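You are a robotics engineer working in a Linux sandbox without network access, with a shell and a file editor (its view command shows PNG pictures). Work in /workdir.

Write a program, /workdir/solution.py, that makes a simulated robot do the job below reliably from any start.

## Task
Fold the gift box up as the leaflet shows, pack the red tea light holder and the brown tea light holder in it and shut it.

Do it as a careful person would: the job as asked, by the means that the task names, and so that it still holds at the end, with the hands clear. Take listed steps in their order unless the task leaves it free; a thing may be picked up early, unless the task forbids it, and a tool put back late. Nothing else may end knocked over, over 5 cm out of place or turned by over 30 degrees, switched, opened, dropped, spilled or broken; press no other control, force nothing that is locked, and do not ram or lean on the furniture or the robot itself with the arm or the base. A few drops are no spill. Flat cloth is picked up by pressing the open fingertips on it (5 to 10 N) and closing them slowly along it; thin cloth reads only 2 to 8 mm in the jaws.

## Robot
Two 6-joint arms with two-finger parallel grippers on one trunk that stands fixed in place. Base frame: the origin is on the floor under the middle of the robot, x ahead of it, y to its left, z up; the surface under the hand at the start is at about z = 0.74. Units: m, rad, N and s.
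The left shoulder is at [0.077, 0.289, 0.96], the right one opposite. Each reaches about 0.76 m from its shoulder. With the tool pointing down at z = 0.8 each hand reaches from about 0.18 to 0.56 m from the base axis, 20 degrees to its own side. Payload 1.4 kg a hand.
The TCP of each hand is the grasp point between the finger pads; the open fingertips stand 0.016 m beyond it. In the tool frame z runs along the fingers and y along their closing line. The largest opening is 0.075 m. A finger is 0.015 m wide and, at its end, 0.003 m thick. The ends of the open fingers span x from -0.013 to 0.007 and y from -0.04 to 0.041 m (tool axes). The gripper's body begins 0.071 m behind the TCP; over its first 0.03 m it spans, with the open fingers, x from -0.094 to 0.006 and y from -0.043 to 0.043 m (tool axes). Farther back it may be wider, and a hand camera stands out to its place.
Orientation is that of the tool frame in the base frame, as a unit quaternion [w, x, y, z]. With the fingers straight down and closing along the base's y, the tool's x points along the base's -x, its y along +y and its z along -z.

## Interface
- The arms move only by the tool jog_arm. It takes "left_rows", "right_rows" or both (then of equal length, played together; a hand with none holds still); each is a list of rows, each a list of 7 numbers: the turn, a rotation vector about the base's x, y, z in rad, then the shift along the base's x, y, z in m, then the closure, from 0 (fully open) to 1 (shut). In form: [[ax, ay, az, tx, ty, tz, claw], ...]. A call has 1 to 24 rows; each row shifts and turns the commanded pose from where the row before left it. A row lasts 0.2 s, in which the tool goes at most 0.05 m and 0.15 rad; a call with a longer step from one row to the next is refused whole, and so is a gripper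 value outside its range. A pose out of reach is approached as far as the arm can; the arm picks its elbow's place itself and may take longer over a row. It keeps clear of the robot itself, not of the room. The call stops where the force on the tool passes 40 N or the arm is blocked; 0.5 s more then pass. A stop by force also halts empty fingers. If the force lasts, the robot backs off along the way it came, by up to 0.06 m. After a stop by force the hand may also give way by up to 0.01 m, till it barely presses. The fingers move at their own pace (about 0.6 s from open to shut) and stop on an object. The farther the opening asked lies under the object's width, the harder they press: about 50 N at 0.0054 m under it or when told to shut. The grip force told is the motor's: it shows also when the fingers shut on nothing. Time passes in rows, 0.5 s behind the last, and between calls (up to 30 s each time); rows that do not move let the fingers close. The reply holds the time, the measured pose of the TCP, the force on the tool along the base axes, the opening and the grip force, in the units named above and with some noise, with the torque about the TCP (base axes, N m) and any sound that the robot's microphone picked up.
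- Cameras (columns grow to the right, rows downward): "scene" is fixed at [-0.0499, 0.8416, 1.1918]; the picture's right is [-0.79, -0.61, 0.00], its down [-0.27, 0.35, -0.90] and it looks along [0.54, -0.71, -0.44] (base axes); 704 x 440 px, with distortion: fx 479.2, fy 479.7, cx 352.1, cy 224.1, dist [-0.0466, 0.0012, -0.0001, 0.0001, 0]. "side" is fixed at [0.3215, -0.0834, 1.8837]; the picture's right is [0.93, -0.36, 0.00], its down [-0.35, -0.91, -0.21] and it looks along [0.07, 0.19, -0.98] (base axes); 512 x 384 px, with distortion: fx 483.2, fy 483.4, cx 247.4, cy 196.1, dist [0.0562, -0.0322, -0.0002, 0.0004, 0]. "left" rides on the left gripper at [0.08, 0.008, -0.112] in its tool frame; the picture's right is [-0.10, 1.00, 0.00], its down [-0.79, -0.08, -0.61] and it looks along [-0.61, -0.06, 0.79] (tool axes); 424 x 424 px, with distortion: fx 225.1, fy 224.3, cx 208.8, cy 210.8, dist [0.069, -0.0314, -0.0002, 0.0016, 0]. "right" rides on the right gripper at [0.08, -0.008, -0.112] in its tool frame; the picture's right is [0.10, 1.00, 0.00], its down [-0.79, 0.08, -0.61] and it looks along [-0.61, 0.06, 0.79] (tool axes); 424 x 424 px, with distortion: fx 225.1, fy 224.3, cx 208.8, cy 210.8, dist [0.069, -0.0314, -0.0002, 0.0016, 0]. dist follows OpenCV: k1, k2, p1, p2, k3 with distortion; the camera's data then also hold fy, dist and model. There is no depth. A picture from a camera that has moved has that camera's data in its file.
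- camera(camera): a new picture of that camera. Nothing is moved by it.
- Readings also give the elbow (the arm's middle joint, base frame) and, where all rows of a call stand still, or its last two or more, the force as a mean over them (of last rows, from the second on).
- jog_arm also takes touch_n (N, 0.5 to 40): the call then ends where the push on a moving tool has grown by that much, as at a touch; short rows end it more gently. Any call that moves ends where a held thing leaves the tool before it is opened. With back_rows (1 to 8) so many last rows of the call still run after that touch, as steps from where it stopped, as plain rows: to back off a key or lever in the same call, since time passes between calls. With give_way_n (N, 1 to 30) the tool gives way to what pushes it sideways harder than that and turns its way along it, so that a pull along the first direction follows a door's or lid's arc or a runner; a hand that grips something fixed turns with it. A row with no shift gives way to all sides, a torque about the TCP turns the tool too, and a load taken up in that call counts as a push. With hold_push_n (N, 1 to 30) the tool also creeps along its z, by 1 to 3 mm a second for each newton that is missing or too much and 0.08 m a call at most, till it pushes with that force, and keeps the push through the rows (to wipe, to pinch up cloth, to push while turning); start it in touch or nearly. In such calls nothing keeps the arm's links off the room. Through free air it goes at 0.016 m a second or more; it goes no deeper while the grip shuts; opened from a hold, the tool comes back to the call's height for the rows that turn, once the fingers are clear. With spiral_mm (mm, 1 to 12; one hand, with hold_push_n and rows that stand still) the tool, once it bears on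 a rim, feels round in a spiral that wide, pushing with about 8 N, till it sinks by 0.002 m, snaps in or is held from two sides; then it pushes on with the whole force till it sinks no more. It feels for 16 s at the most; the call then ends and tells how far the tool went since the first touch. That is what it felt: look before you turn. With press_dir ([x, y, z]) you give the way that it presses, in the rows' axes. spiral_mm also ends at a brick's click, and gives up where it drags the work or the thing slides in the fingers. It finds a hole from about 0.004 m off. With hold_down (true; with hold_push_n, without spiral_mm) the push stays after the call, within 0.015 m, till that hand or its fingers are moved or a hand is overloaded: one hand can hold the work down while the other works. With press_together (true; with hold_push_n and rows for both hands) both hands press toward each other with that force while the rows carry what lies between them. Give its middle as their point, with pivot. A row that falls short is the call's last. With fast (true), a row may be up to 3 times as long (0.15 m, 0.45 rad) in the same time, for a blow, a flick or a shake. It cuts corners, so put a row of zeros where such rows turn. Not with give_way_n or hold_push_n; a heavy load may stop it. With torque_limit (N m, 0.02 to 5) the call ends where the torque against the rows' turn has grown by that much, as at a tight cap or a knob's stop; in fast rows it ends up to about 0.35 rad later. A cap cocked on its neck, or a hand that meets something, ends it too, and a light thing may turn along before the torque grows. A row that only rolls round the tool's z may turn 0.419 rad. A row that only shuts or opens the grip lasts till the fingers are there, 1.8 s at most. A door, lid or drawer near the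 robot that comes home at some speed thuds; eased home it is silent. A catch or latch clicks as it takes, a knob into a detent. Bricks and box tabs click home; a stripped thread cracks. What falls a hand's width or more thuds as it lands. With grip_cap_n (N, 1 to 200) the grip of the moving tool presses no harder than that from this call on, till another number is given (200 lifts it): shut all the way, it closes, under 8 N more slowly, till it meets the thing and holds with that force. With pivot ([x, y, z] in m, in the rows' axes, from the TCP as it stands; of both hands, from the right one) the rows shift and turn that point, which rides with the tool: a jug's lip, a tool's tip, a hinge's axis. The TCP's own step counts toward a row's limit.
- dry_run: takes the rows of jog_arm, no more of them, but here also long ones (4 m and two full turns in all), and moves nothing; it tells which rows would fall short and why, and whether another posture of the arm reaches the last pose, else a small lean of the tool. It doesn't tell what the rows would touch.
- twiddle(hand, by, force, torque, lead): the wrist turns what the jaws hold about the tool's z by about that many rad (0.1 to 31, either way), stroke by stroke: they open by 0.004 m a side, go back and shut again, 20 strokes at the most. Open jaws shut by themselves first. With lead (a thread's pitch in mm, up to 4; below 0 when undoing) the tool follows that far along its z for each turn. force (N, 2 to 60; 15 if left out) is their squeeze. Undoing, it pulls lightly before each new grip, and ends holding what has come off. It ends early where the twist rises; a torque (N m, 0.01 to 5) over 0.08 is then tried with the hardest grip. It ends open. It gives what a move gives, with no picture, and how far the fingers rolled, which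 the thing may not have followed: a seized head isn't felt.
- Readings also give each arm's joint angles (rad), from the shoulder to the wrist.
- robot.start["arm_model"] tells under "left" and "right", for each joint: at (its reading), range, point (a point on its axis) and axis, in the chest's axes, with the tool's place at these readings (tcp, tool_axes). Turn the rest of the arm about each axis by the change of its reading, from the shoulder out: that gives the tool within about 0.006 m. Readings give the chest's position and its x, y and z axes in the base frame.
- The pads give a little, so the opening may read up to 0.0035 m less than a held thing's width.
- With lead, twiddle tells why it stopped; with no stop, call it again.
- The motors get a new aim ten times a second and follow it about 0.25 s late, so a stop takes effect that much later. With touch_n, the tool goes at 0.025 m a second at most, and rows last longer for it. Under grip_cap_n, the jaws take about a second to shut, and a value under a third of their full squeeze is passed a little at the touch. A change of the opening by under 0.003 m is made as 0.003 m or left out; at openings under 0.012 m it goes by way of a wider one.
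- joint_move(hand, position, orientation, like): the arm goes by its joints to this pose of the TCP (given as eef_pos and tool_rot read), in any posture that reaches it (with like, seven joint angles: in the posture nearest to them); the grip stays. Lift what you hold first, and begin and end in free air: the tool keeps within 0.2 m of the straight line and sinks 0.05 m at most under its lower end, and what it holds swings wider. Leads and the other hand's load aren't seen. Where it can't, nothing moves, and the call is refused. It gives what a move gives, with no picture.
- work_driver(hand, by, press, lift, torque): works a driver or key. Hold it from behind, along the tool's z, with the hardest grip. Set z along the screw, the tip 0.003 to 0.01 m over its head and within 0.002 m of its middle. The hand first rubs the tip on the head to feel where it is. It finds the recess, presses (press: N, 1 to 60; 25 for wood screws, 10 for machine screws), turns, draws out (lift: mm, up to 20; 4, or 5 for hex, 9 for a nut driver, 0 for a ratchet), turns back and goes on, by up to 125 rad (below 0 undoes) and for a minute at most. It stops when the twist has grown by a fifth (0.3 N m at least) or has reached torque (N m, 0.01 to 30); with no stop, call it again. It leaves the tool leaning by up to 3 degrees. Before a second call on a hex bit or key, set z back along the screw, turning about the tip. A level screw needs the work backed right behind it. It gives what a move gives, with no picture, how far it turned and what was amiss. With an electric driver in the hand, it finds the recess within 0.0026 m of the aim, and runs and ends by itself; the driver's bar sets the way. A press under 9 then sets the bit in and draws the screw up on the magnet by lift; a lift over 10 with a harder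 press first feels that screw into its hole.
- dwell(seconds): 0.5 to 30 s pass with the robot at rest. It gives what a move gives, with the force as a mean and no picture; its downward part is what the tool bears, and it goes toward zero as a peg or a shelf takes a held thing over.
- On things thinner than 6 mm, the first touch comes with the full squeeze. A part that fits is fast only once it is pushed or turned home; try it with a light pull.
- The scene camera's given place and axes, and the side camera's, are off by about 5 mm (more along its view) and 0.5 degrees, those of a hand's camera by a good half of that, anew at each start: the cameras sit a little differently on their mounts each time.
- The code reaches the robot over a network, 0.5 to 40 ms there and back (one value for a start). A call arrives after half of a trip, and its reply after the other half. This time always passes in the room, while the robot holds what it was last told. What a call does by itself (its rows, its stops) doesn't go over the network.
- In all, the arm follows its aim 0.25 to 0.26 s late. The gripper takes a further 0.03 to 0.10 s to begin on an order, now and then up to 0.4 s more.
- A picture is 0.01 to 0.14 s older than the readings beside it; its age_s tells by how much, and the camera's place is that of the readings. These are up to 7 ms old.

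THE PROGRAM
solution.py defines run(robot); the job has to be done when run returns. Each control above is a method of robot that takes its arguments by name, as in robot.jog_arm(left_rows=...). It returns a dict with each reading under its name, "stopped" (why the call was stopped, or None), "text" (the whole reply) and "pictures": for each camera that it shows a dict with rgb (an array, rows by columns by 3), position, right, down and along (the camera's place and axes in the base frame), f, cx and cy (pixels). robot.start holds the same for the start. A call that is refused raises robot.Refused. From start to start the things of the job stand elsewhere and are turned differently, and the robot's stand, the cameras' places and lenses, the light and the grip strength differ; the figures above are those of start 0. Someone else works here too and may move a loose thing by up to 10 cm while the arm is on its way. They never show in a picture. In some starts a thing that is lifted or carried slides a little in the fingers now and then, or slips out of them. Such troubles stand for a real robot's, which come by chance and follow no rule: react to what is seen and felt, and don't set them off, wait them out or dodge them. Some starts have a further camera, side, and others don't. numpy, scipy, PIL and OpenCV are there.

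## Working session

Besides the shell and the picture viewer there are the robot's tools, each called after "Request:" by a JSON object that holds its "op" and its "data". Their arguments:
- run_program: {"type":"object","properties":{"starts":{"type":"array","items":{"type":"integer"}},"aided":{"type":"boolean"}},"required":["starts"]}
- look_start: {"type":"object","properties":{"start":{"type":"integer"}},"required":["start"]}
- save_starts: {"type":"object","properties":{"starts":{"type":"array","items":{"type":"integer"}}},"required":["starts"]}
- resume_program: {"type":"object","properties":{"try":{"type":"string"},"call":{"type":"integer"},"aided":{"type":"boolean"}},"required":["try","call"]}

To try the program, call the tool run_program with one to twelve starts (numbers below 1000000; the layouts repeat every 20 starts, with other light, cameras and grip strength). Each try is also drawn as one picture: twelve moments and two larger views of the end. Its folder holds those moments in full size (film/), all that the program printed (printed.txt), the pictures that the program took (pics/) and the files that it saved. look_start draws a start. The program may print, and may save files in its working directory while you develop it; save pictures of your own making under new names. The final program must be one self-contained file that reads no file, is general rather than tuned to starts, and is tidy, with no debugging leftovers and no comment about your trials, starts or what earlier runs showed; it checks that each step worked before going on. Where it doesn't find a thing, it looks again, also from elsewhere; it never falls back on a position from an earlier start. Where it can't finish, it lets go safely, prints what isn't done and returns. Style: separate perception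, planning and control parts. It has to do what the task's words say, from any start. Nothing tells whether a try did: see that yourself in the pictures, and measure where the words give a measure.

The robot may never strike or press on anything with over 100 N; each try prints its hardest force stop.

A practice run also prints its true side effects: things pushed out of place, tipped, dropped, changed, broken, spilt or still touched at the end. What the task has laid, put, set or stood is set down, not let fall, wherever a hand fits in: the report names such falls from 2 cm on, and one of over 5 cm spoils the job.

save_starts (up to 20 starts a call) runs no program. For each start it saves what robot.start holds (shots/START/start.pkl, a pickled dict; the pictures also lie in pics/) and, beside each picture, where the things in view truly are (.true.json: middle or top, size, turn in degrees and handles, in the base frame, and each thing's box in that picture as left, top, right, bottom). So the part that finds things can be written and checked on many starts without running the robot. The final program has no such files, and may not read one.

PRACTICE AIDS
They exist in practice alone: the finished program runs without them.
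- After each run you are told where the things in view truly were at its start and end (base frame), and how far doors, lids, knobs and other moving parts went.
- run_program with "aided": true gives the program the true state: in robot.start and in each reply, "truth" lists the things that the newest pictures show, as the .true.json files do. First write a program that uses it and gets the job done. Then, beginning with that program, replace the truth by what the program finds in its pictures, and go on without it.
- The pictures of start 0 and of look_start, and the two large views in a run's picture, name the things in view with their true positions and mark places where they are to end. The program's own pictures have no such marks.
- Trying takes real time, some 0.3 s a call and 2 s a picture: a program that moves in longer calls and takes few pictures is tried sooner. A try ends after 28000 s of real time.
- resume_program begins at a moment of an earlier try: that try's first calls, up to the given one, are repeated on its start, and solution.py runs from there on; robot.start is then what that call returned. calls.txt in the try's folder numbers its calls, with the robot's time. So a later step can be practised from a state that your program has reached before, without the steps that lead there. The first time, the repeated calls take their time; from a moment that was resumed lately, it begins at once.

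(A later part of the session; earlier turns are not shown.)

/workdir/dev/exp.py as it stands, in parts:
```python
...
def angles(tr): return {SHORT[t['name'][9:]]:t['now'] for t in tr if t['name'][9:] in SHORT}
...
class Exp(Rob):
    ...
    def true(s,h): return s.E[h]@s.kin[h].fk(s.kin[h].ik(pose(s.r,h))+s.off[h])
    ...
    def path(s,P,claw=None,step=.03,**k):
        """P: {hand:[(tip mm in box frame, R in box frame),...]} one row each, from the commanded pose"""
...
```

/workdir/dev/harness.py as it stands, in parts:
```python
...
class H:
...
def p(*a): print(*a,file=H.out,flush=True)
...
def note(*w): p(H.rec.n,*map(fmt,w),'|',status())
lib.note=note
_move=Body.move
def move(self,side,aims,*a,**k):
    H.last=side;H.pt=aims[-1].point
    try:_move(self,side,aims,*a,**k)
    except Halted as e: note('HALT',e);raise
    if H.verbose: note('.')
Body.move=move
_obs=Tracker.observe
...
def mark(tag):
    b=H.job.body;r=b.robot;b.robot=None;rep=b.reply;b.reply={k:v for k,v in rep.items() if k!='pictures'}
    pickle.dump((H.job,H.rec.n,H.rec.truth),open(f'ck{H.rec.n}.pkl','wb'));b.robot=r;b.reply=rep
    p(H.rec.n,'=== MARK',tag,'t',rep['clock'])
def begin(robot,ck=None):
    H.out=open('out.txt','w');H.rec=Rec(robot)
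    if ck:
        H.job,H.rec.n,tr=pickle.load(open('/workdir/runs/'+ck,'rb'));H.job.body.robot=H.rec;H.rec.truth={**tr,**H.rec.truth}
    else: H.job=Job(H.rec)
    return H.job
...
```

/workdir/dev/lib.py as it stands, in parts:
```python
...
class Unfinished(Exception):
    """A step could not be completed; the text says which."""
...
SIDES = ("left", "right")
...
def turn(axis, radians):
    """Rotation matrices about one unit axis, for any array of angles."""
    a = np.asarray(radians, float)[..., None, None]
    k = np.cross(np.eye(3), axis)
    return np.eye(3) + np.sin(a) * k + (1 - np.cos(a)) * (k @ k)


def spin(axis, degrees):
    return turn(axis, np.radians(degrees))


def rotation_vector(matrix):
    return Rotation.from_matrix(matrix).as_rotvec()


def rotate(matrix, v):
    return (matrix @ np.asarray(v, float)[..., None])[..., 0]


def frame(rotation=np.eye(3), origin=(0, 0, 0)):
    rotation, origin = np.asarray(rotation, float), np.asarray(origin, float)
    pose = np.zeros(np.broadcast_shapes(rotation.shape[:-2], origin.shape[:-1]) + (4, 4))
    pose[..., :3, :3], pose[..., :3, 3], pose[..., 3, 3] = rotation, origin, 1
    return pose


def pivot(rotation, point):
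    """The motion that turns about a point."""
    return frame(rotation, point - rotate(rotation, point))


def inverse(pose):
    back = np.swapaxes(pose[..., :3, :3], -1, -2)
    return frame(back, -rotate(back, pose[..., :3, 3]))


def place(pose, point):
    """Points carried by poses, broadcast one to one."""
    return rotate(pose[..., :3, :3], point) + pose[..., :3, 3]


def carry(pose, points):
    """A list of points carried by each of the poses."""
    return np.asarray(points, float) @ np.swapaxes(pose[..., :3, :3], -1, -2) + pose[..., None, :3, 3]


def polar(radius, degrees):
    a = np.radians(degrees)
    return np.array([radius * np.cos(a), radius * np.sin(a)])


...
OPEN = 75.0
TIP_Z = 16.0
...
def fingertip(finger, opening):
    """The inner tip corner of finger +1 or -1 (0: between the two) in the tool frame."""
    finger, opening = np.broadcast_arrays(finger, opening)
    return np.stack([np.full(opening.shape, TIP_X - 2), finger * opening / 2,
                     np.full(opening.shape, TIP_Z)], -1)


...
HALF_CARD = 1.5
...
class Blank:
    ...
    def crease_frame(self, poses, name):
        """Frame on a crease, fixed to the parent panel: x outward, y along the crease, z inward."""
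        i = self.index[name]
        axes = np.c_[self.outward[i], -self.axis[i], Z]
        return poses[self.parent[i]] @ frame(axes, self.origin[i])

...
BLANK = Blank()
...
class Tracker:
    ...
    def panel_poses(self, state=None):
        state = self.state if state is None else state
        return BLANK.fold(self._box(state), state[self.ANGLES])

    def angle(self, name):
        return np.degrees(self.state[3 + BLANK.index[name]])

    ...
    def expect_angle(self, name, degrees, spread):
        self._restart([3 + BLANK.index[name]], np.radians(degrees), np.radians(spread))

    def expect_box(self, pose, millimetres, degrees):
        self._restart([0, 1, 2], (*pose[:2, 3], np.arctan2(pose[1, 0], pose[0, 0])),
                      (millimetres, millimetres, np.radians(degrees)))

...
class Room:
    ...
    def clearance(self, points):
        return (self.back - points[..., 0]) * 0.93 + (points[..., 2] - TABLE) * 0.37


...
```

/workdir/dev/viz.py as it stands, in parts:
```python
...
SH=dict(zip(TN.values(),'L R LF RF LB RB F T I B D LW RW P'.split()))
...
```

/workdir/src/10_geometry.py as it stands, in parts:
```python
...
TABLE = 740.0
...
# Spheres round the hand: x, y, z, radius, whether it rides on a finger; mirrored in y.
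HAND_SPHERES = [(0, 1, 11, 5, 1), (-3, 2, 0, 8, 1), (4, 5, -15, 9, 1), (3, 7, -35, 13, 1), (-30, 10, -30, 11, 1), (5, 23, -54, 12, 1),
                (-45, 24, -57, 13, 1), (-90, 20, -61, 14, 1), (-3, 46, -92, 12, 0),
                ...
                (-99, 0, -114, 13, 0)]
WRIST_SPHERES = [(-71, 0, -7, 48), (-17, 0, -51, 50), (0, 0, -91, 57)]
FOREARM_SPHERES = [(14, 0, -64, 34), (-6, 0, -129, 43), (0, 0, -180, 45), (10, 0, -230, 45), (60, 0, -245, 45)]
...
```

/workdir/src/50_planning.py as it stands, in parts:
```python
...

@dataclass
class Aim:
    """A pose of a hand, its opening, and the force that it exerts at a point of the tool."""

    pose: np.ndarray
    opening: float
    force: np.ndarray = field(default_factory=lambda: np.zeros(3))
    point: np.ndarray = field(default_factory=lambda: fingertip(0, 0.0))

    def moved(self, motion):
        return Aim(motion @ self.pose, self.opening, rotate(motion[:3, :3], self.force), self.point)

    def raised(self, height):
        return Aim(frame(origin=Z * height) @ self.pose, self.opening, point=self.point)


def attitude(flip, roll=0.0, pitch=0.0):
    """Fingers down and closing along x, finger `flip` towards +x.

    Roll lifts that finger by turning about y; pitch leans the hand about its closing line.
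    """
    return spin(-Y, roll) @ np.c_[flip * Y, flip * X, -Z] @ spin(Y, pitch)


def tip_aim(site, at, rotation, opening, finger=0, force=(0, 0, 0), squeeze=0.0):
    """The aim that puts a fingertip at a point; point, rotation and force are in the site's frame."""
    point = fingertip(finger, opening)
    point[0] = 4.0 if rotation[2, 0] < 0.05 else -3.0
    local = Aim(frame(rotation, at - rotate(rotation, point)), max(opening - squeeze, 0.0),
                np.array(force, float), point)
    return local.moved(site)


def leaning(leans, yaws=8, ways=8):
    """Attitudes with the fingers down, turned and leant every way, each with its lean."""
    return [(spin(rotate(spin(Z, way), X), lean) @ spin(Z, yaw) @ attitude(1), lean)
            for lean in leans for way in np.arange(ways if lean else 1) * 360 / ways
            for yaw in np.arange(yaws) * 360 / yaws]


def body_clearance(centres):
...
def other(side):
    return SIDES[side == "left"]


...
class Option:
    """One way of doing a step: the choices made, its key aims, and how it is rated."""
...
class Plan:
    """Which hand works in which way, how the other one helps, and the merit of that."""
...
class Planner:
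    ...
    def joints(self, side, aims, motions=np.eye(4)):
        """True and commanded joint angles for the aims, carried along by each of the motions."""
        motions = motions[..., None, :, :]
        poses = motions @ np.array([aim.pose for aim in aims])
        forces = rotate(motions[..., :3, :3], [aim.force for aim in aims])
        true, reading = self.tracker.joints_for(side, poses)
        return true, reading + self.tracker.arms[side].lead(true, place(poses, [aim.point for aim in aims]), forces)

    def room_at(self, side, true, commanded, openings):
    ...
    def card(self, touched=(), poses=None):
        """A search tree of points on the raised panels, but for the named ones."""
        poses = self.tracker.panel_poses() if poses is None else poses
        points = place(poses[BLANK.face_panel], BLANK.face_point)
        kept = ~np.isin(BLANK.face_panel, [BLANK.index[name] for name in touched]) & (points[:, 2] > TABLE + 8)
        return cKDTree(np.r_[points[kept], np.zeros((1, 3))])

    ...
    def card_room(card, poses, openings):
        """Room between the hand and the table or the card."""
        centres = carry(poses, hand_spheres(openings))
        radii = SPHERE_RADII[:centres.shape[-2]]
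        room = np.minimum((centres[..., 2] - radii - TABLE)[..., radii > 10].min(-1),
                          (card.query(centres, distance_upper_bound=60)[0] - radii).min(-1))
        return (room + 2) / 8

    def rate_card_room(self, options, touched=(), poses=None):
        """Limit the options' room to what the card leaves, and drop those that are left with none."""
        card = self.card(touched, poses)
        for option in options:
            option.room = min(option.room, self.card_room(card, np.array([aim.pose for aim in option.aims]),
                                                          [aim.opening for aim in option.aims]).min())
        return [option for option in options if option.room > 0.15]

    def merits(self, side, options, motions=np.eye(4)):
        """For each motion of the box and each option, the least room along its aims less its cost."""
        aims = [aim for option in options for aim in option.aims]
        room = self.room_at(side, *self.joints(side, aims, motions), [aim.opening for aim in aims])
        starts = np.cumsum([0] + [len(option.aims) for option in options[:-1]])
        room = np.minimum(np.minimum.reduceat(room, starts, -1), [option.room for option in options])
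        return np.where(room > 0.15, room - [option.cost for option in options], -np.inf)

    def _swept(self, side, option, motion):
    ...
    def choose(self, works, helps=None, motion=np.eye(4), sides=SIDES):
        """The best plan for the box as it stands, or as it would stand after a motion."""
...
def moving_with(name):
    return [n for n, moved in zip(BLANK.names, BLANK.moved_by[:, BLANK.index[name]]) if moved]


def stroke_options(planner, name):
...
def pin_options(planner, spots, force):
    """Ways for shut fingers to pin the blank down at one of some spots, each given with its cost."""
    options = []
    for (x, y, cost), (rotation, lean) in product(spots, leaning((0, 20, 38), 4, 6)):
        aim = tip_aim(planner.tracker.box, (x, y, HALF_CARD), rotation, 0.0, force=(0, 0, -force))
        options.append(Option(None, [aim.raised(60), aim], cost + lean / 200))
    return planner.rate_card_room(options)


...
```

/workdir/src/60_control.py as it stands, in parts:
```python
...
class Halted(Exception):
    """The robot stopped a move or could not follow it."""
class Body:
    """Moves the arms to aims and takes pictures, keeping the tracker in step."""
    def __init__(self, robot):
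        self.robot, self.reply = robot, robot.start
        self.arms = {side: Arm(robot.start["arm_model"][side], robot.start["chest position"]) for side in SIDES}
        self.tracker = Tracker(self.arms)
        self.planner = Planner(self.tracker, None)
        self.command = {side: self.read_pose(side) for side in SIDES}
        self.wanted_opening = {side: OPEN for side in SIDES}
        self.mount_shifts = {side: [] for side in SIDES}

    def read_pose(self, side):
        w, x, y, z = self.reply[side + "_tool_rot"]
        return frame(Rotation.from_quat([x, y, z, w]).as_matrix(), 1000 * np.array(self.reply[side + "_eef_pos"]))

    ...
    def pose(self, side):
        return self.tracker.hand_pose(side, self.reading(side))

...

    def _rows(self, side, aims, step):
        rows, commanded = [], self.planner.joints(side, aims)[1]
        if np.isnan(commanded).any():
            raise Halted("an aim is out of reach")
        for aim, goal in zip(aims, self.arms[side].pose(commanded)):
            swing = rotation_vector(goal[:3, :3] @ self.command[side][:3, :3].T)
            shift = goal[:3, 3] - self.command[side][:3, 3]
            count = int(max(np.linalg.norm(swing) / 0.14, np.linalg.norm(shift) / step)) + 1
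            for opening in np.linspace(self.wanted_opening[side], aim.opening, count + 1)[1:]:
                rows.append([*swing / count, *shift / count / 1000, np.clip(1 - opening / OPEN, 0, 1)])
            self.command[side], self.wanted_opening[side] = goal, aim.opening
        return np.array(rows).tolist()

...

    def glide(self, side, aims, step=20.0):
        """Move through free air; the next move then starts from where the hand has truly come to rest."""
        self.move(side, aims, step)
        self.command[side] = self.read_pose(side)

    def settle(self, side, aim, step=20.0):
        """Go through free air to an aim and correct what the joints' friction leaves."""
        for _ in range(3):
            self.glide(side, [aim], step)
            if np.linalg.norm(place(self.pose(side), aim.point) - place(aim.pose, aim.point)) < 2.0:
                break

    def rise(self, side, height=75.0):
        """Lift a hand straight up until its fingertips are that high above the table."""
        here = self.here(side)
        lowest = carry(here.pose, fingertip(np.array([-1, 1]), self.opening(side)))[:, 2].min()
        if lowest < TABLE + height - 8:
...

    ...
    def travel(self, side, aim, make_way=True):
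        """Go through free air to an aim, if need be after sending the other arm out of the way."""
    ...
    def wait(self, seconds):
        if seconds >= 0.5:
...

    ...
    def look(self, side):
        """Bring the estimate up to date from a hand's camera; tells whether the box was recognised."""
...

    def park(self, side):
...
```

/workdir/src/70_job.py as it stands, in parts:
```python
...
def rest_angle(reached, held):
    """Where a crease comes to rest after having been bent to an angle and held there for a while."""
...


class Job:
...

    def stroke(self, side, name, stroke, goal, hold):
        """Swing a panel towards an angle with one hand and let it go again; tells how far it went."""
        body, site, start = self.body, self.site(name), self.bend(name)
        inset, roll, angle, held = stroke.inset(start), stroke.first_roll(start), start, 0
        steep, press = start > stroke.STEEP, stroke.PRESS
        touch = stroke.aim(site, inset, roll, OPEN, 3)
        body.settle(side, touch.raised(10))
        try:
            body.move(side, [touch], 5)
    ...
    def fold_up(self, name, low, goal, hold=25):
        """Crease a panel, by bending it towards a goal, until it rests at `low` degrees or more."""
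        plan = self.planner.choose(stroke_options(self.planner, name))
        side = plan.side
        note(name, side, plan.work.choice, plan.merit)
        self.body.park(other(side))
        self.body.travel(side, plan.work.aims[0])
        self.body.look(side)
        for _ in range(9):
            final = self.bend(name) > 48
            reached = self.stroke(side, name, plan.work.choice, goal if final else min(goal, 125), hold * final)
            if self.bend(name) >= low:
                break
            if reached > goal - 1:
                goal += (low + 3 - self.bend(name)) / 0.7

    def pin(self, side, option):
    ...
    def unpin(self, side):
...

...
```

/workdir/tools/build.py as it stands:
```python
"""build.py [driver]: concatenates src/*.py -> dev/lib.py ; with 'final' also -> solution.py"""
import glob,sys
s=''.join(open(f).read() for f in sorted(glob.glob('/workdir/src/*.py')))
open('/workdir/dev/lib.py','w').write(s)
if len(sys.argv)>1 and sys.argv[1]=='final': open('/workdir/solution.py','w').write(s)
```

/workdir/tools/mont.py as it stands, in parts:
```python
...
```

```bash
cd /workdir; python3 - <<'E'
import json,glob
for s in range(20):
    th={}
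    for f in glob.glob(f'shots/{s}/pics/*.true.json'):
        for t in json.load(open(f))['things']:
            if 'centre' in t and (not t['name'].startswith('gift box') or t['name']=='gift box'):
                th[(t['name'],tuple(t['centre']))]=t
    b=[t for t in th.values() if t['name']=='gift box'][0]
    r=lambda t:f"({t['centre'][0]*1000:.0f},{t['centre'][1]*1000:.0f})"
    o=[t for t in th.values() if 'gift' not in t['name'] and 'tea' not in t['name']]
    lo=sorted([t for t in o if t['centre'][1]<b['centre'][1]],key=lambda t:-t['centre'][1])[:2]
    hi=sorted([t for t in o if t['centre'][1]>b['centre'][1]],key=lambda t:t['centre'][1])[:2]
    f=lambda t:r(t)+f"h{(t['foot_top_z'][1]-.74)*1000:.0f}"
    print(s,r(b),int(b['yaw']),'H',*[r(t) for t in th.values() if 'tea' in t['name']],'lo',*map(f,lo),'hi',*map(f,hi))
E
```

```text
0 (386,145) 23 H (436,-120) (593,-68) lo (355,-338)h16 hi
1 (297,160) 23 H (224,-110) (432,-137) lo (335,-293)h38 (255,-388)h16 hi
2 (336,161) -8 H (250,-86) (476,-152) lo (305,-338)h16 (405,-338)h19 hi
3 (308,-83) -3 H (494,-187) (284,-315) lo (275,-393)h12 (385,-393)h38 hi
4 (270,182) 11 H (357,-89) (524,-117) lo (335,-243)h38 (225,-243)h12 hi
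5 (285,52) 20 H (197,-238) (354,-233) lo (335,-393)h38 hi (290,442)h120 (195,477)h50
6 (379,205) 19 H (348,-36) (361,-128) lo (325,-243)h12 (355,-338)h16 hi
7 (270,169) 1 H (193,-68) (313,-106) lo (335,-243)h38 (225,-243)h12 hi
8 (249,188) -7 H (288,-94) (373,3) lo (255,-288)h16 (355,-288)h19 hi
9 (334,186) -8 H (246,-50) (456,-96) lo (385,-243)h38 (405,-338)h19 hi
10 (280,261) 2 H (249,-44) (464,-34) lo (335,-193)h38 (355,-288)h19 hi
11 (389,175) 4 H (292,-126) (441,-125) lo (325,-243)h12 (435,-243)h38 hi
12 (321,-36) -5 H (281,-300) (558,-246) lo (275,-393)h12 (385,-393)h38 hi
13 (236,131) 2 H (283,-149) (451,-105) lo (335,-243)h38 (225,-243)h12 hi
14 (378,92) -14 H (598,-157) (385,-173) lo (325,-293)h12 (435,-293)h38 hi
15 (368,16) 3 H (296,-259) (489,-215) lo (325,-393)h12 (435,-393)h38 hi
16 (411,-18) 19 H (388,-309) (286,-263) lo (325,-393)h12 (435,-393)h38 hi (390,442)h120 (295,477)h50
17 (377,-7) 18 H (337,-318) (532,-251) lo (325,-393)h12 (355,-488)h16 hi
18 (334,97) 33 H (339,-146) (245,-201) lo (385,-343)h38 hi
19 (346,27) 5 H (383,-224) (497,-266) lo (275,-343)h12 (385,-343)h38 hi
```

```bash
cd /workdir; python3 - <<'E'
s=open('src/60_control.py').read()
old=s[s.index("    def _rows(self"):s.index("    def glide(self")]
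new='''    def _rows(self, paths, step):
        """Rows for each hand that take it through its aims, in step with the other hand."""
        goals = {side: self.arms[side].pose(self.planner.joints(side, aims)[1]) for side, aims in paths.items()}
        if np.isnan(list(goals.values())).any():
            raise Halted("an aim is out of reach")
        rows = {side: [] for side in paths}
        for k in range(len(next(iter(paths.values())))):
            ways = {side: np.r_[rotation_vector(goals[side][k, :3, :3] @ self.command[side][:3, :3].T),
                                (goals[side][k, :3, 3] - self.command[side][:3, 3]) / 1000] for side in paths}
            count = 1 + int(max(max(np.linalg.norm(way[:3]) / 0.14, np.linalg.norm(way[3:]) * 1000 / step)
                                for way in ways.values()))
            for side, aims in paths.items():
                for opening in np.linspace(self.wanted_opening[side], aims[k].opening, count + 1)[1:]:
                    rows[side].append(np.r_[ways[side] / count, np.clip(1 - opening / OPEN, 0, 1)].tolist())
                self.command[side], self.wanted_opening[side] = goals[side][k], aims[k].opening
        return rows

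    def move_together(self, paths, step=8.0, grip=None):
        """Take hands through their aims, by at most `step` a row, with the grip limited to `grip` newtons."""
        rows = self._rows(paths, step)
        options = {} if grip is None else {"grip_cap_n": grip}
        for first in range(0, len(next(iter(rows.values()))), 24):
            self.reply = self.robot.jog_arm(**{side + "_rows": rows[side][first:first + 24] for side in rows}, **options)
            self.clicks += self.reply.get("heard", "").count("click")
            trouble = self.reply["stopped"] or next((v for k, v in self.reply.items() if "reach" in k), None)
            if trouble:
                self.command.update({side: self.read_pose(side) for side in paths})
                raise Halted(trouble)

    def move(self, side, aims, step=8.0, grip=None):
        self.move_together({side: aims}, step, grip)

'''
s=s.replace(old,new).replace("        self.mount_shifts = {side: [] for side in SIDES}\n","        self.mount_shifts = {side: [] for side in SIDES}\n        self.clicks = 0\n")
open('src/60_control.py','w').write(s)

s=open('src/50_planning.py').read()
s+='''

@dataclass
class Pinch:
    """The jaws take an upright wall from above, to slide the box over the table."""

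    name: str
    flip: int
    pitch: float
    along: float

    def aim(self, tracker, opening):
        site = BLANK.crease_frame(tracker.panel_poses(), self.name)
        middle = -3.3 if self.name == "front wall" else 30 / np.tan(np.radians(tracker.angle(self.name)))
        height = 19 if self.name.endswith("wing") else 25
        return tip_aim(site, (middle, self.along, height), attitude(self.flip, 0, self.pitch), opening)


def pinch_options(planner):
    tracker, options = planner.tracker, []
    for name in ("near side", "far side", "front wall", "near wing", "far wing"):
        if 55 < tracker.angle(name) < 110 and (tracker.angle("back wall") < 5 or not name.endswith("wing")):
            pinches = [Pinch(name, *choice) for choice in product((1, -1), (0, -15, 15, -28, 28), (0, -30, 30))]
            options += planner.rate_card_room(
                [Option(pinch, [pinch.aim(tracker, 34).raised(55), pinch.aim(tracker, 34)],
                        abs(pinch.pitch) / 150 + abs(pinch.along) / 500 + 0.1 * name.endswith("wing"))
                 for pinch in pinches], [name, "wall top", "inner wall"])
    return options


def part_way(box, motion, share):
    """The motions that take the box these shares of the way, turning it about its middle."""
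    middle, share = box[:3, 3], np.asarray(share, float)
    yaw = np.arctan2(motion[..., 1, 0], motion[..., 0, 0])
    shift = place(motion, middle) - middle
    return frame(origin=shift * share[..., None]) @ pivot(turn(Z, yaw * share), middle)


def relocation(planner, works, helps, to_beat):
    """A motion of the box that gives a step more room, with the plan for sliding it there; else None."""
    tracker, box = planner.tracker, planner.tracker.box
    goals = np.array(list(product(range(240, 461, 18), range(-100, 301, 33), range(-45, 46, 15))), float)
    motions = frame(spin(Z, goals[:, 2]), np.c_[goals[:, :2], np.full(len(goals), box[2, 3])]) @ inverse(box)
    edges = place(tracker.panel_poses()[BLANK.edge_panel], BLANK.edge_point)[::5]
    least = np.minimum(planner.room.clearance(edges) - 3, 14)
    for share in (1, 0.75, 0.5, 0.25):
        moved = carry(part_way(box, motions, share), edges)
        motions = motions[(planner.room.clearance(moved) > (least if share < 1 else 10)).all(1)]
    motions = motions[place(motions, box[:3, 3])[:, 0] > planner.room.front + 55]
    pinches = pinch_options(planner)
    if not (len(motions) and pinches and works):
        return None
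    slides = np.array([np.minimum(planner.merits(side, pinches, motions), planner.merits(side, pinches)) for side in SIDES])
    effort = np.linalg.norm(carry(motions, edges) - edges, axis=-1).max(1) / 2000
    effort += np.maximum(0.5 - slides.max((0, 2)), 0)
    motions, slides, effort = motions[effort < 1], slides[:, effort < 1], effort[effort < 1]
    hopes = np.array([planner.merits(side, works, motions).max(1) for side in SIDES])
    if helps:
        some = helps[::1 + len(helps) // 60]
        hopes = np.minimum(hopes, [planner.merits(other(side), some, motions).max(1) + 0.1 for side in SIDES])
    hopes, best = hopes.max(0) - effort, None
    for i in np.argsort(-hopes)[:40]:
        if hopes[i] <= to_beat:
            break
        merit = planner.choose(works, helps, motions[i]).merit - effort[i]
        if merit > to_beat:
            side, k = np.unravel_index(slides[:, i].argmax(), slides[:, i].shape)
            to_beat, best = merit, (motions[i], Plan(merit, SIDES[side], pinches[k]))
    return best


def posed(tracker, **angles):
    """The panels' poses with some angles changed."""
    state = tracker.state.copy()
    for name, degrees in angles.items():
        state[3 + BLANK.index[name.replace("_", " ")]] = np.radians(degrees)
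    return tracker.panel_poses(state)


@dataclass
class Lift:
    """The lower finger of an open hand gets under the flap and swings the lid and the back wall up.

    Points are in the frame of the back wall's crease.
    """

    flip: int
    pitch: float
    along: float
    roll: float

    COURSE = ((236, 3), (212, 4), (204, 14), (194, 27), (182, 42), (168, 58), (155, 75), (148, 90), (146, 104))

    def aims(self, site):
        rotation = attitude(self.flip, self.roll, self.pitch)
        tips = [polar(radius, angle) for radius, angle in self.COURSE]
        return [tip_aim(site, (x, self.along, z), rotation, OPEN, self.flip, (-push, 0, 0))
                for (x, z), push in zip(tips, np.linspace(0, 2, len(tips)))]


def lift_options(planner):
    site, options = BLANK.crease_frame(planner.tracker.panel_poses(), "back wall"), []
    for flip, pitch, along, roll in product((1, -1), (0, -12, 12, -24, 24), (0, -30, 30), (-42, -36)):
        lift = Lift(flip, pitch, along, roll)
        aims = lift.aims(site)
        options.append(Option(lift, [aims[0].raised(70), *aims[::2]], abs(pitch) / 100 + abs(along) / 400 + (roll + 42) / 40))
    return planner.rate_card_room(options, moving_with("back wall"))


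LID_HINGE = np.array([0.0, 47.9])
LID_LENGTH = 152.5


@dataclass
class Straddle:
    """One finger swings the lid down while the other comes to back the box from behind.

    Points are in the frame of the back wall's crease; `gape` is the angle by which the lid is open.
    """

    flip: int
    pitch: float
    along: float
    roll: float

    LEVER = 58.0

    def aim(self, site, tip, opening=OPEN, force=(0, 0)):
        return tip_aim(site, (tip[0], self.along, tip[1]), attitude(self.flip, self.roll, self.pitch), opening,
                       -self.flip, (force[0], 0, force[1]))

    def on_lid(self, site, gape, press=0.0, backing=None):
        tip = LID_HINGE + polar(self.LEVER, 180 - gape) + polar(HALF_CARD + 1, 90 - gape)
        opening = OPEN if backing is None else (HALF_CARD - tip[0]) / np.cos(np.radians(self.roll))
        return self.aim(site, tip, opening, polar(press, 270 - gape) - (backing or 0, 0))

    def behind(self, site):
        return self.aim(site, (125, 112))


def straddle_options(planner):
    site, options = BLANK.crease_frame(planner.tracker.panel_poses(), "back wall"), []
    for flip, pitch, along, roll in product((1, -1), (0, -12, 12, -24, 24), (0, -30, 30), (-32,)):
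        straddle = Straddle(flip, pitch, along, roll)
        aims = [straddle.behind(site), straddle.on_lid(site, 90, 2), straddle.on_lid(site, 25, 3, 4),
                straddle.on_lid(site, 0, 5)]
        options.append(Option(straddle, aims, abs(pitch) / 100 + abs(along) / 400))
    return options


@dataclass
class Tuck:
    """Shut fingers stop the box from the front, then push the flap in over the front wall.

    Points are in the frame of the back wall's crease.
    """

    flip: int
    pitch: float
    along: float
    roll: float

    def aim(self, site, tip, push=0.0):
        return tip_aim(site, (tip[0], self.along, tip[1]), attitude(self.flip, self.roll, self.pitch), 0.0,
                       force=(push, 0, 0))

    def stop(self, site, push=0.0, back_off=0.0):
        return self.aim(site, (-167.5 - back_off, 36), push)

    def on_flap(self, site, gape, angle, push=0.0, back_off=0.0):
        way = 180 - gape + angle
        tip = LID_HINGE + polar(LID_LENGTH, 180 - gape) + polar(25, way) + polar(4 + back_off, way - 90)
        return self.aim(site, tip, push)


def tuck_options(planner):
    site, options = BLANK.crease_frame(planner.tracker.panel_poses(), "back wall"), []
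    for flip, pitch, along, roll in product((1, -1), (0, -12, 12, -24, 24), (0, -25, 25), (48, 42)):
        tuck = Tuck(flip, pitch, along, roll)
        aims = [tuck.stop(site, 0, 15).raised(60), tuck.stop(site, 3), tuck.on_flap(site, 25, 60, 0, 15),
                tuck.on_flap(site, 13, 112, 5)]
        options.append(Option(tuck, aims, abs(pitch) / 100 + abs(along) / 400 + (48 - roll) / 60))
    return options
'''
open('src/50_planning.py','w').write(s)

s=open('src/70_job.py').read()
s=s.replace('''        plan = self.planner.choose(stroke_options(self.planner, name))
''','''        plan = self.arrange(lambda: (stroke_options(self.planner, name), None))
''')
s=s.replace('''    def stroke(self, side''','''    def slide(self, motion, plan):
        """Take the box by a wall and slide it over the table."""
        body, tracker, side, pinch = self.body, self.tracker, plan.side, plan.work.choice
        goal = motion @ tracker.box
        note("slide", side, pinch, goal[:2, 3], np.degrees(np.arctan2(goal[1, 0], goal[0, 0])), plan.merit)
        body.park(other(side))
        body.travel(side, plan.work.aims[0])
        body.look(side)
        body.settle(side, pinch.aim(tracker, 34).raised(35))
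        body.settle(side, pinch.aim(tracker, 34), 8)
        held, motion = pinch.aim(tracker, 0), goal @ inverse(tracker.box)
        body.move(side, [held] * 6, grip=30)
        body.move(side, [held.raised(2).moved(m) for m in part_way(tracker.box, motion, np.linspace(0, 1, 9))], 14)
        free = pinch.aim(tracker, 34).moved(motion)
        body.glide(side, [free, free, free, free.raised(60)], 12)
        tracker.expect_box(goal, 6, 4)
        body.move(side, [Aim(free.raised(70).pose, OPEN)] * 2)
        body.look(side)

    def arrange(self, ways, ample=0.6):
        """Plan a step, after sliding the box to where the arms have more room for it if need be."""
        plan = self.planner.choose(*ways())
        for _ in range(2):
            move = plan.merit < ample and relocation(self.planner, *ways(), max(plan.merit + 0.15, -1))
            if not move:
                break
            self.slide(*move)
            plan = self.planner.choose(*ways())
        if plan.side is None:
            raise Unfinished("the arms have no room")
        return plan

    def stroke(self, side''')
s+='''
    def raise_back(self):
        body, tracker, planner = self.body, self.tracker, self.planner
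        spots = [(x, y, abs(y + 25) / 300) for x in (-35, 0, 35) for y in (-40, -25, -10)]
        plan = self.arrange(lambda: (lift_options(planner), planner.rate_card_room(
            pin_options(planner, spots, 20), poses=posed(tracker, back_wall=90, lid=22))))
        side, lift = plan.side, plan.work.choice
        note(side, plan.merit, lift, place(inverse(tracker.box) @ plan.help.aims[1].pose, Z * TIP_Z))
        self.pin(other(side), plan.help)
        body.travel(side, plan.work.aims[0], make_way=False)
        body.look(side)
        aims = lift.aims(self.site("back wall"))
        body.settle(side, aims[0].raised(30))
        body.settle(side, aims[0], 8)
        for aim in aims[1:]:
            body.move(side, [aim], 10)
            note("lift")
        body.wait(12)
        body.glide(side, [aims[-1].moved(frame(origin=rotate(tracker.box[:3, :3], (0, 150, 0))))], 14)
        self.unpin(other(side))
        tracker.expect_angle("back wall", 52, 8)
        tracker.expect_angle("lid", 8, 6)
        body.rise(other(side), 110)
        body.move(other(side), [Aim(body.pose(other(side)), OPEN)] * 3)
        body.look(other(side))
'''
open('src/70_job.py','w').write(s)

s=open('dev/harness.py').read()
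s=s.replace('''_move=Body.move
def move(self,side,aims,*a,**k):
    H.last=side;H.pt=aims[-1].point
    try:_move(self,side,aims,*a,**k)''','''_move=Body.move_together
def move(self,paths,*a,**k):
    H.last=list(paths)[-1];H.pt=paths[H.last][-1].point;H.pts={**getattr(H,'pts',{}),**{s:v[-1].point for s,v in paths.items()}}
    self.__dict__.setdefault('clicks',0)
    try:_move(self,paths,*a,**k)''').replace("Body.move=move","Body.move_together=move")
s+='''def both(*w):
    b=H.job.body;T=b.tracker;x,y,_,yaw,tilt=H.rec.box;B=frame(spin(Z,yaw),(x,y,741.5));o=[]
    for s in SIDES:
        pt=H.pts.get(s,fingertip(0,0.));o.append(f"{s[0]}{place(inverse(B)@b.pose(s),pt).round().astype(int)} F{(B[:3,:3].T@b.force(s,pt)).round().astype(int)} w{b.opening(s):.0f}")
    p(H.rec.n,*map(fmt,w),*o,' '.join(f'{SH[k]}{v:.0f}'+'?'*(k not in H.rec.fresh) for k,v in H.rec.truth.items() if SH[k] in H.watch),H.rec.box)
'''
open('dev/harness.py','w').write(s)
E
python3 tools/build.py; cat > solution.py <<'E'
import sys; sys.path.insert(0,'/workdir/dev')
from harness import *
@guarded
def run(robot):
    j=begin(robot,'040_start15/ck450.pkl');b=j.body;H.cheat=True;H.watch='B D LW RW P'.split()
    p(vars(j.planner.room))
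    j.fold_up('near wing',90,155);mark('near')
    j.raise_back();mark('back')
E
```

```text
(no output)
```

Request:
{"op": "resume_program", "data": {"try": "040_start15", "call": 450, "aided": true}}

```text
start 15: the program ran to its end; ended at 1115 s after 113 calls; force stops 0; side effects: none; picture: runs/041_start15/film.png
truly, at the start (base frame, m): gift box middle [0.368, 0.016, 0.741], turned 3.0 degrees; tea light holder middle [0.296, -0.259, 0.749], turned -158.0 degrees; gift box inside top [0.368, 0.017, 0.743], turned 3.0 degrees; tea light holder middle [0.489, -0.215, 0.749], turned 74.0 degrees; gift box left side middle [0.257, 0.009, 0.741], turned to 0.0 degrees (shut 90.0, open 0.0); gift box inner wall middle [0.377, -0.144, 0.741], turned to 0.0 degrees (shut 90.0, open 0.0); maple band middle [0.325, -0.393, 0.746], turned -90.0 degrees; gift box left back ear middle [0.252, 0.114, 0.741], turned to 0.0 degrees (shut 90.0, open 0.0); mill head middle [0.435, -0.393, 0.759], turned -90.0 degrees; gift box wall top middle [0.376, -0.117, 0.741], turned to -0.0 degrees (shut 90.0, open 0.0); gift box left front ear middle [0.264, -0.098, 0.741], turned to -0.0 degrees (shut 90.0, open 0.0); gift box back wall middle [0.362, 0.121, 0.741], turned to -0.0 degrees (shut 90.0, open 0.0); gift box front wall middle [0.374, -0.09, 0.741], turned to -0.0 degrees (shut 90.0, open 0.0); gift box left lid wing middle [0.256, 0.219, 0.741], turned to 0.0 degrees (shut 90.0, open 0.0); mill collar middle [0.355, -0.488, 0.748], turned -90.0 degrees; gift box right front ear middle [0.484, -0.085, 0.741], turned to -0.0 degrees (shut 90.0, open 0.0)
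truly, at the end (base frame, m): gift box middle [0.354, 0.028, 0.741], turned 6.0 degrees; tea light holder middle [0.296, -0.259, 0.749], turned -158.0 degrees; gift box inside top [0.354, 0.03, 0.743], turned 6.0 degrees; tea light holder middle [0.489, -0.215, 0.749], turned 74.0 degrees; gift box wall top middle [0.362, -0.05, 0.79], turned to 82.4 degrees (shut 90.0, open 0.0); gift box right side middle [0.441, 0.038, 0.766], turned to 88.6 degrees (shut 90.0, open 0.0); gift box inner wall middle [0.362, -0.046, 0.767], turned to 96.7 degrees (shut 90.0, open 0.0); gift box front wall middle [0.363, -0.053, 0.766], turned to 89.5 degrees (shut 90.0, open 0.0); gift box right back ear middle [0.405, 0.116, 0.766], turned to 82.7 degrees (shut 90.0, open 0.0); gift box left side middle [0.268, 0.019, 0.766], turned to 89.1 degrees (shut 90.0, open 0.0); gift box left back ear middle [0.286, 0.104, 0.766], turned to 82.3 degrees (shut 90.0, open 0.0); gift box back wall middle [0.343, 0.134, 0.742], turned to 0.0 degrees (shut 90.0, open 0.0); gift box lid middle [0.332, 0.234, 0.742], turned to -0.0 degrees (shut 90.0, open 0.0); gift box left lid wing middle [0.232, 0.226, 0.742], turned to 0.6 degrees (shut 90.0, open 0.0); gift box right lid wing middle [0.413, 0.245, 0.76], turned to 90.8 degrees (shut 90.0, open 0.0); gift box lid flap middle [0.323, 0.319, 0.759], turned to 61.0 degrees (shut 90.0, open 0.0)
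truly, parts that move: gift box left side turns from 90 (shut) to 0 (open) degrees: 0 at the start, 0 to 89.3 on the way, 89.1 at the end; gift box inner wall turns from 90 (shut) to 0 (open) degrees: 0 at the start, 0 to 97.2 on the way, 96.7 at the end; gift box left back ear turns from 90 (shut) to 0 (open) degrees: 0 at the start, 0 to 82.6 on the way, 82.3 at the end; gift box wall top turns from 90 (shut) to 0 (open) degrees: -0 at the start, -0 to 82.4 on the way, 82.4 at the end; gift box left front ear turns from 90 (shut) to 0 (open) degrees: -0 at the start, -0 to 89.6 on the way, 89.6 at the end; gift box back wall turns from 90 (shut) to 0 (open) degrees: -0 at the start, -0.2 to 3.3 on the way, 0 at the end; gift box front wall turns from 90 (shut) to 0 (open) degrees: -0 at the start, -0 to 89.5 on the way, 89.5 at the end; gift box left lid wing turns from 90 (shut) to 0 (open) degrees: 0 at the start, 0 to 0.6 on the way, 0.6 at the end
```

```bash
cd /workdir; tools/r 1 200 | grep -v "grip\|rest"
```

```text
/workdir/runs/041_start15
{'front': 228, 'back': 573}
450 slide left Pinch(name='near side', flip=-1, pitch=0, along=0) [366.  32.] 0.0 1.0 | l [ -1.9 276.5  41.8] F[0 0 0] w73 | RW91 P61
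453   look l q0.86 jump [-4 -4 -4]  box [335  19] 7 (335, 19, 0, 7.0, 0)
463   look l q0.75 jump [-1  0  1]  box [361  29] 0 (361, 29, 1, 0.0, 0)
463 near wing left Stroke(length=39.7, lead=0, flip=-1, pitch=0, along=0, roll=38) 1.0 | l [-83.1   2.6  95.6] F[0 0 0] w75 | RW91? P61?
465   look l q0.89 jump [1 0 4]  box [361  29] 0 (361, 29, 1, 0.0, 0)
472 top 57.1 51.6 | l [-55.  213.3  10.8] F[  1   1 -25] w53 | RW91 P61
475   look l q0.88 jump [2 0 0]  box [360  29] 0 (361, 29, 1, 0.0, 0)
481 top 56.8 51.0 | l [-56.7 213.3  11.1] F[  1   1 -25] w52 | RW91 P61
484   look l q0.86 jump [1 1 0]  box [360  29] 0 (361, 29, 1, 0.0, 0)
490 top 54.5 49.4 | l [-57.8 214.3  10.5] F[  1   1 -25] w50 | RW91 P61
493   look l q0.88 jump [0 0 0]  box [359  29] 0 (360, 29, 1, 0.0, 0)
499 top 57.4 51.3 | l [-55.5 213.6  10.2] F[  1   1 -24] w52 | RW91 P61
502   look l q0.90 jump [ 1 -1  0]  box [360  29] 0 (360, 29, 1, 0.0, 0)
508 top 56.3 50.6 | l [-56.4 213.3  10.6] F[  1   1 -24] w52 | RW91 P61
511   look l q0.89 jump [1 0 0]  box [360  29] 0 (360, 29, 1, 0.0, 0)
515 HALT row 5 (row 5: the arm would meet the robot's body; short by 0.004 m and 0.017 rad) | l [-62.  217.5   1.3] F[0 0 0] w75 | RW91 P61 [(515, 'left hand out of reach, approached as far as the arm
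517   look l q0.82 jump [ 3  0 -1]  box [355  30] 2 (356, 30, 1, 2.0, 0)
521 HALT row 4 (row 4: the arm would meet the robot's body; short by 0.008 m and 0.035 rad) | l [-61.1 217.1   1.2] F[0 0 0] w75 | RW91 P61 [(521, 'left hand out of reach, approached as far as the arm
523   look l q0.85 jump [1 0 0]  box [353  31] 3 (354, 30, 0, 3.0, 0)
527 HALT row 3 (row 3: the arm would meet the robot's body; short by 0.004 m and 0.017 rad) | l [-61.3 216.5   1.3] F[0 0 0] w75 | RW91 P61 [(527, 'left hand out of reach, approached as far as the arm
529   look l q0.84 jump [-1 -1  0]  box [353  31] 4 (353, 30, 1, 4.0, 0)
533 HALT row 3 (row 3: the arm would meet the robot's body; short by 0.003 m and 0.017 rad) | l [-58.7 215.9   1.7] F[0 0 0] w75 | RW91 P61 [(533, 'left hand out of reach, approached as far as the arm
535   look l q0.84 jump [-1 -2  1]  box [352  31] 5 (352, 30, 1, 5.0, 0)
535 === MARK near t 1041.9
535 left 0.4 Lift(flip=1, pitch=0, along=30, roll=-42) [ 39.  -25.    1.5] | l [-75.2 216.4  29.5] F[0 0 0] w75 | RW91 P61
537   look r q0.85 jump [-3 -2 -1]  box [352  31] 5 (352, 30, 1, 5.0, 0)
544   look l q0.59 jump [ 5  9 -3]  box [352  27] 6 (353, 30, 8, 5.0, 5)
550 lift | l [-32.8 291.7  12.8] F[1 1 2] w75 | RW91 P61
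551 lift | l [-30.5 281.7  45.7] F[0 0 2] w75 | B3 D4 RW91 P70
552 lift | l [-31.5 253.6  85.9] F[0 0 1] w75 | RW91 P61
553 lift | l [-33.8 213.1 120.6] F[0 1 2] w75 | RW91 P61
554 lift | l [-35.  166.8 142.7] F[1 0 1] w75 | RW91 P61
555 lift | l [-34.8 116.1 150.7] F[1 1 1] w75 | RW91 P61?
556 lift | l [-33.8  74.9 151.9] F[1 0 0] w75 | RW91 P61?
557 lift | l [-31.8  37.9 145.9] F[0 1 1] w75 | RW91 P61?
563   look r q0.88 jump [-2 -1 -1]  box [355  29] 6 (354, 28, 0, 6.0, 0)
563 === MARK back t 1114.5
wall 111 clock 1114.5 n 563
```

```bash
cd /workdir; tools/r 1 200 | grep "grip" | head -5; tools/r 2 200 | grep grip;  python3 tools/mont.py view/a.png 2 0.7 runs/041_start15/look465.jpg runs/041_start15/look475.jpg runs/041_start15/look544.jpg runs/041_start15/film/*1084s.png 2>&1 | tail -1; ls runs/041_start15/film; grep -n "^4[67][0-9]\b" runs/041_start15/calls.txt | cut -c1-200 | head -16
```

```text
471 grip 25.7 74.0 | l [-60.2 216.3   3.3] F[  3   2 -25] w74 | RW91 P61
480 grip 24.9 70.9 | l [-59.5 215.9   3.8] F[  3   2 -28] w71 | RW91 P61
489 grip 22.4 69.1 | l [-61.2 217.4   2.8] F[  3   2 -26] w69 | RW91 P61
498 grip 25.4 70.9 | l [-59.  216.4   3.6] F[  3   1 -25] w71 | RW91 P61
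507 grip 24.2 70.5 | l [-60.  216.7   2.5] F[  2   1 -23] w70 | RW91 P61
387 grip 22.5 64.1 | l [ 58.5 213.8   3.4] F[ -2   1 -21] w64 | 
396 grip 21.6 62.4 | l [ 58.6 211.1   4.5] F[ -2   2 -22] w62 | RW4
405 grip 31.3 66.0 | l [ 50.4 214.5   3.6] F[ -2   1 -21] w66 | RW27
414 grip 44.4 68.6 | l [ 38.3 213.3   3.4] F[ -2   1 -21] w69 | RW54
427 grip 20.6 62.5 | l [ -0.8 259.4   3.5] F[ -1  -3 -24] w62 | RW91
436 grip 31.6 65.1 | l [ -0.2 249.4   3.7] F[ -1  -1 -22] w65 | RW91 P23
445 grip 42.8 68.2 | l [ -0.2 239.4   3.7] F[ -1  -1 -21] w68 | RW91 P52

00_785s.png
01_828s.png
02_828s.png
03_873s.png
04_919s.png
05_919s.png
06_968s.png
07_968s.png
08_1020s.png
09_1076s.png
10_1076s.png
11_1115s.png
460:460 941.9 s jog_arm
461:461 944.2 s jog_arm
462:462 945.3 s jog_arm
463:463 945.4 s camera
464:464 949.0 s jog_arm
465:465 949.0 s camera
466:466 950.3 s jog_arm
467:467 951.0 s jog_arm
468:468 951.8 s jog_arm
469:469 953.1 s jog_arm
470:470 954.7 s jog_arm
471:471 956.0 s jog_arm
472:472 959.8 s jog_arm
473:473 962.3 s jog_arm
474:474 963.6 s jog_arm
475:475 963.7 s camera
```

```bash
cd /workdir; python3 tools/mont.py view/a.png 3 0.55 runs/041_start15/look465.jpg runs/041_start15/look475.jpg runs/041_start15/look544.jpg
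```

```text
(no output)
```

View /workdir/view/a.png

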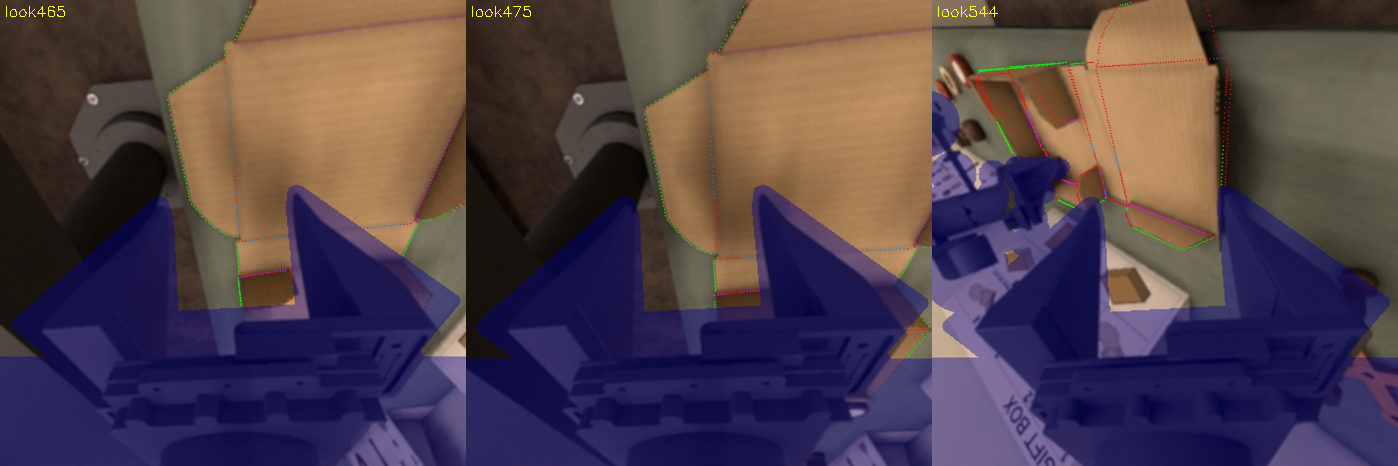

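```bash
cd /workdir
python3 - <<'E'
s=open('src/10_geometry.py').read()
old=s[s.index("HAND_SPHERES = "):s.index("WRIST_SPHERES")]
new='''HAND_SPHERES = [(0, 1, 11, 5, 1), (-3, 2, 0, 8, 1), (4, 5, -15, 9, 1), (3, 7, -35, 13, 1), (5, 23, -54, 12, 1),
                (-15, 4, -14, 8, 1), (-30, 10, -30, 11, 1), (-52, 10, -42, 11, 1), (-72, 14, -53, 11, 1),
                (-20, 16, -46, 12, 1), (-45, 24, -57, 13, 1), (-90, 20, -61, 14, 1),
                (-3, 46, -92, 12, 0), (-91, 43, -84, 13, 0), (-46, 34, -111, 14, 0), (-42, 0, -158, 37, 0),
                (-46, 0, -170, 39, 0), (88, 0, -128, 22, 0), (23, 0, -130, 18, 0), (-99, 0, -114, 13, 0)]
'''
s=s.replace(old,new);open('src/10_geometry.py','w').write(s)

s=open('src/50_planning.py').read()
s=s.replace('''        points = place(poses[BLANK.face_panel], BLANK.face_point)
        kept = ~np.isin(BLANK.face_panel, [BLANK.index[name] for name in touched]) & (points[:, 2] > TABLE + 8)
''','''        panels = np.r_[BLANK.face_panel, BLANK.edge_panel]
        points = place(poses[panels], np.r_[BLANK.face_point, BLANK.edge_point])
        kept = ~np.isin(panels, [BLANK.index[name] for name in touched]) & (points[:, 2] > TABLE + 8)
''')
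s=s.replace('''    def rate_card_room(self, options, touched=(), poses=None):
        """Limit the options' room to what the card leaves, and drop those that are left with none."""
        card = self.card(touched, poses)
        for option in options:
            option.room = min(option.room, self.card_room(card, np.array([aim.pose for aim in option.aims]),
                                                          [aim.opening for aim in option.aims]).min())
''','''    def rate_card_room(self, options, touched=(), poses=None, spare=0.0):
        """Limit the options' room to what the card leaves, and drop those that are left with none."""
        card = self.card(touched, poses)
        for option in options:
            room = self.card_room(card, np.array([aim.pose for aim in option.aims]), [aim.opening for aim in option.aims])
            option.room = min(option.room, room.min() - spare)
''')
s=s.replace('''        room = self.room_at(side, *self.joints(side, aims, motions), [aim.opening for aim in aims])
''','''        room = self.room_at(side, *self.joints(side, aims, motions), [aim.opening for aim in aims])
        tips = np.array([carry(aim.pose, fingertip([-1, 1], aim.opening)) for aim in aims])
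        inside = place(motions[..., None, None, :, :], tips)[..., 0].min(-1) - self.room.front
        room = np.where([aim.force[2] < -5 for aim in aims], np.minimum(room, inside / 20 - 0.2), room)
''')
s=s.replace('''        options.append(Option(None, [aim.raised(60), aim], cost + lean / 200))
    return planner.rate_card_room(options)''','''        options.append(Option(None, [aim.raised(60), aim], cost + lean / 200))
    return planner.rate_card_room(options, spare=0.7)''')
old=s[s.index("@dataclass\nclass Lift"):s.index("LID_HINGE = ")]
new='''@dataclass
class Swing:
    """The jaws take the flap and swing the lid and the back wall up by it, as far as `limit`."""

    flip: int
    pitch: float
    along: float
    limit: float

    def aim(self, tracker, elevation, opening):
        give = max(elevation - tracker.angle("back wall"), 0) / 14
        site = BLANK.crease_frame(posed(tracker, back_wall=elevation - give), "lid")
        site = site @ frame(spin(-Y, give)) @ frame(origin=X * LID_LENGTH)
        flap = tracker.angle("flap") - give
        x, z = polar(16, flap)
        return tip_aim(site, (x, self.along, z), attitude(self.flip, flap - 90, self.pitch), opening)


def swing_options(planner):
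    tracker, options = planner.tracker, []
    start = tracker.angle("back wall") + tracker.angle("lid")
    for choice in product((1, -1), (0, -12, 12, -24, 24), (0, -30, 30), (88, 76, 64)):
        swing = Swing(*choice)
        first = swing.aim(tracker, start, 26)
        aims = [first.backed(45), first] + [swing.aim(tracker, a, 0) for a in np.linspace(start, swing.limit, 4)[1:]]
        options.append(Option(swing, aims, abs(swing.pitch) / 100 + abs(swing.along) / 400 + (88 - swing.limit) / 100))
    return planner.rate_card_room(options, ["flap", "lid"])


'''
s=s.replace(old,new)
s=s.replace('''    def raised(self, height):
        return Aim(frame(origin=Z * height) @ self.pose, self.opening, point=self.point)
''','''    def raised(self, height):
        return Aim(frame(origin=Z * height) @ self.pose, self.opening, point=self.point)

    def backed(self, distance):
        return Aim(self.pose @ frame(origin=-Z * distance), self.opening, point=self.point)
''')
open('src/50_planning.py','w').write(s)

s=open('src/70_job.py').read()
old=s[s.index("    def raise_back"):]
new='''    def raise_back(self):
        body, tracker, planner = self.body, self.tracker, self.planner
        spots = [(x, y, abs(y + 25) / 300) for x in (-35, 0, 35) for y in (-40, -25, -10)]
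        plan = self.arrange(lambda: (swing_options(planner), planner.rate_card_room(
            pin_options(planner, spots, 20), poses=posed(tracker, back_wall=85, lid=8))))
        side, swing = plan.side, plan.work.choice
        note(side, plan.merit, swing, place(inverse(tracker.box) @ plan.help.aims[1].pose, Z * TIP_Z), plan.help.cost)
        self.pin(other(side), plan.help)
        body.travel(side, plan.work.aims[0], make_way=False)
        body.look(side)
        start, hold = tracker.angle("back wall") + tracker.angle("lid"), 12
        rest = rest_angle(swing.limit, hold)
        body.settle(side, swing.aim(tracker, start, 26).backed(32))
        body.settle(side, swing.aim(tracker, start, 26), 8)
        body.move(side, [swing.aim(tracker, start, 0)] * 6, grip=30)
        note("grip")
        for a in np.linspace(start, swing.limit, 7)[1:]:
            body.move(side, [swing.aim(tracker, a, 0)], 12)
            note("swing", a)
        body.wait(hold)
        body.move(side, [swing.aim(tracker, a, 0) for a in np.linspace(swing.limit, rest, 6)[1:]], 12)
        free = swing.aim(tracker, rest, 50)
        body.glide(side, [free, free, free, free.backed(50)], 12)
        tracker.expect_angle("back wall", rest, 8)
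        tracker.expect_angle("lid", 2, 5)
        self.unpin(other(side))
        body.move(side, [Aim(body.pose(side), OPEN)] * 2)
        body.look(side)
'''
s=s.replace(old,new)
open('src/70_job.py','w').write(s)
E
python3 tools/build.py
```

```text
(no output)
```

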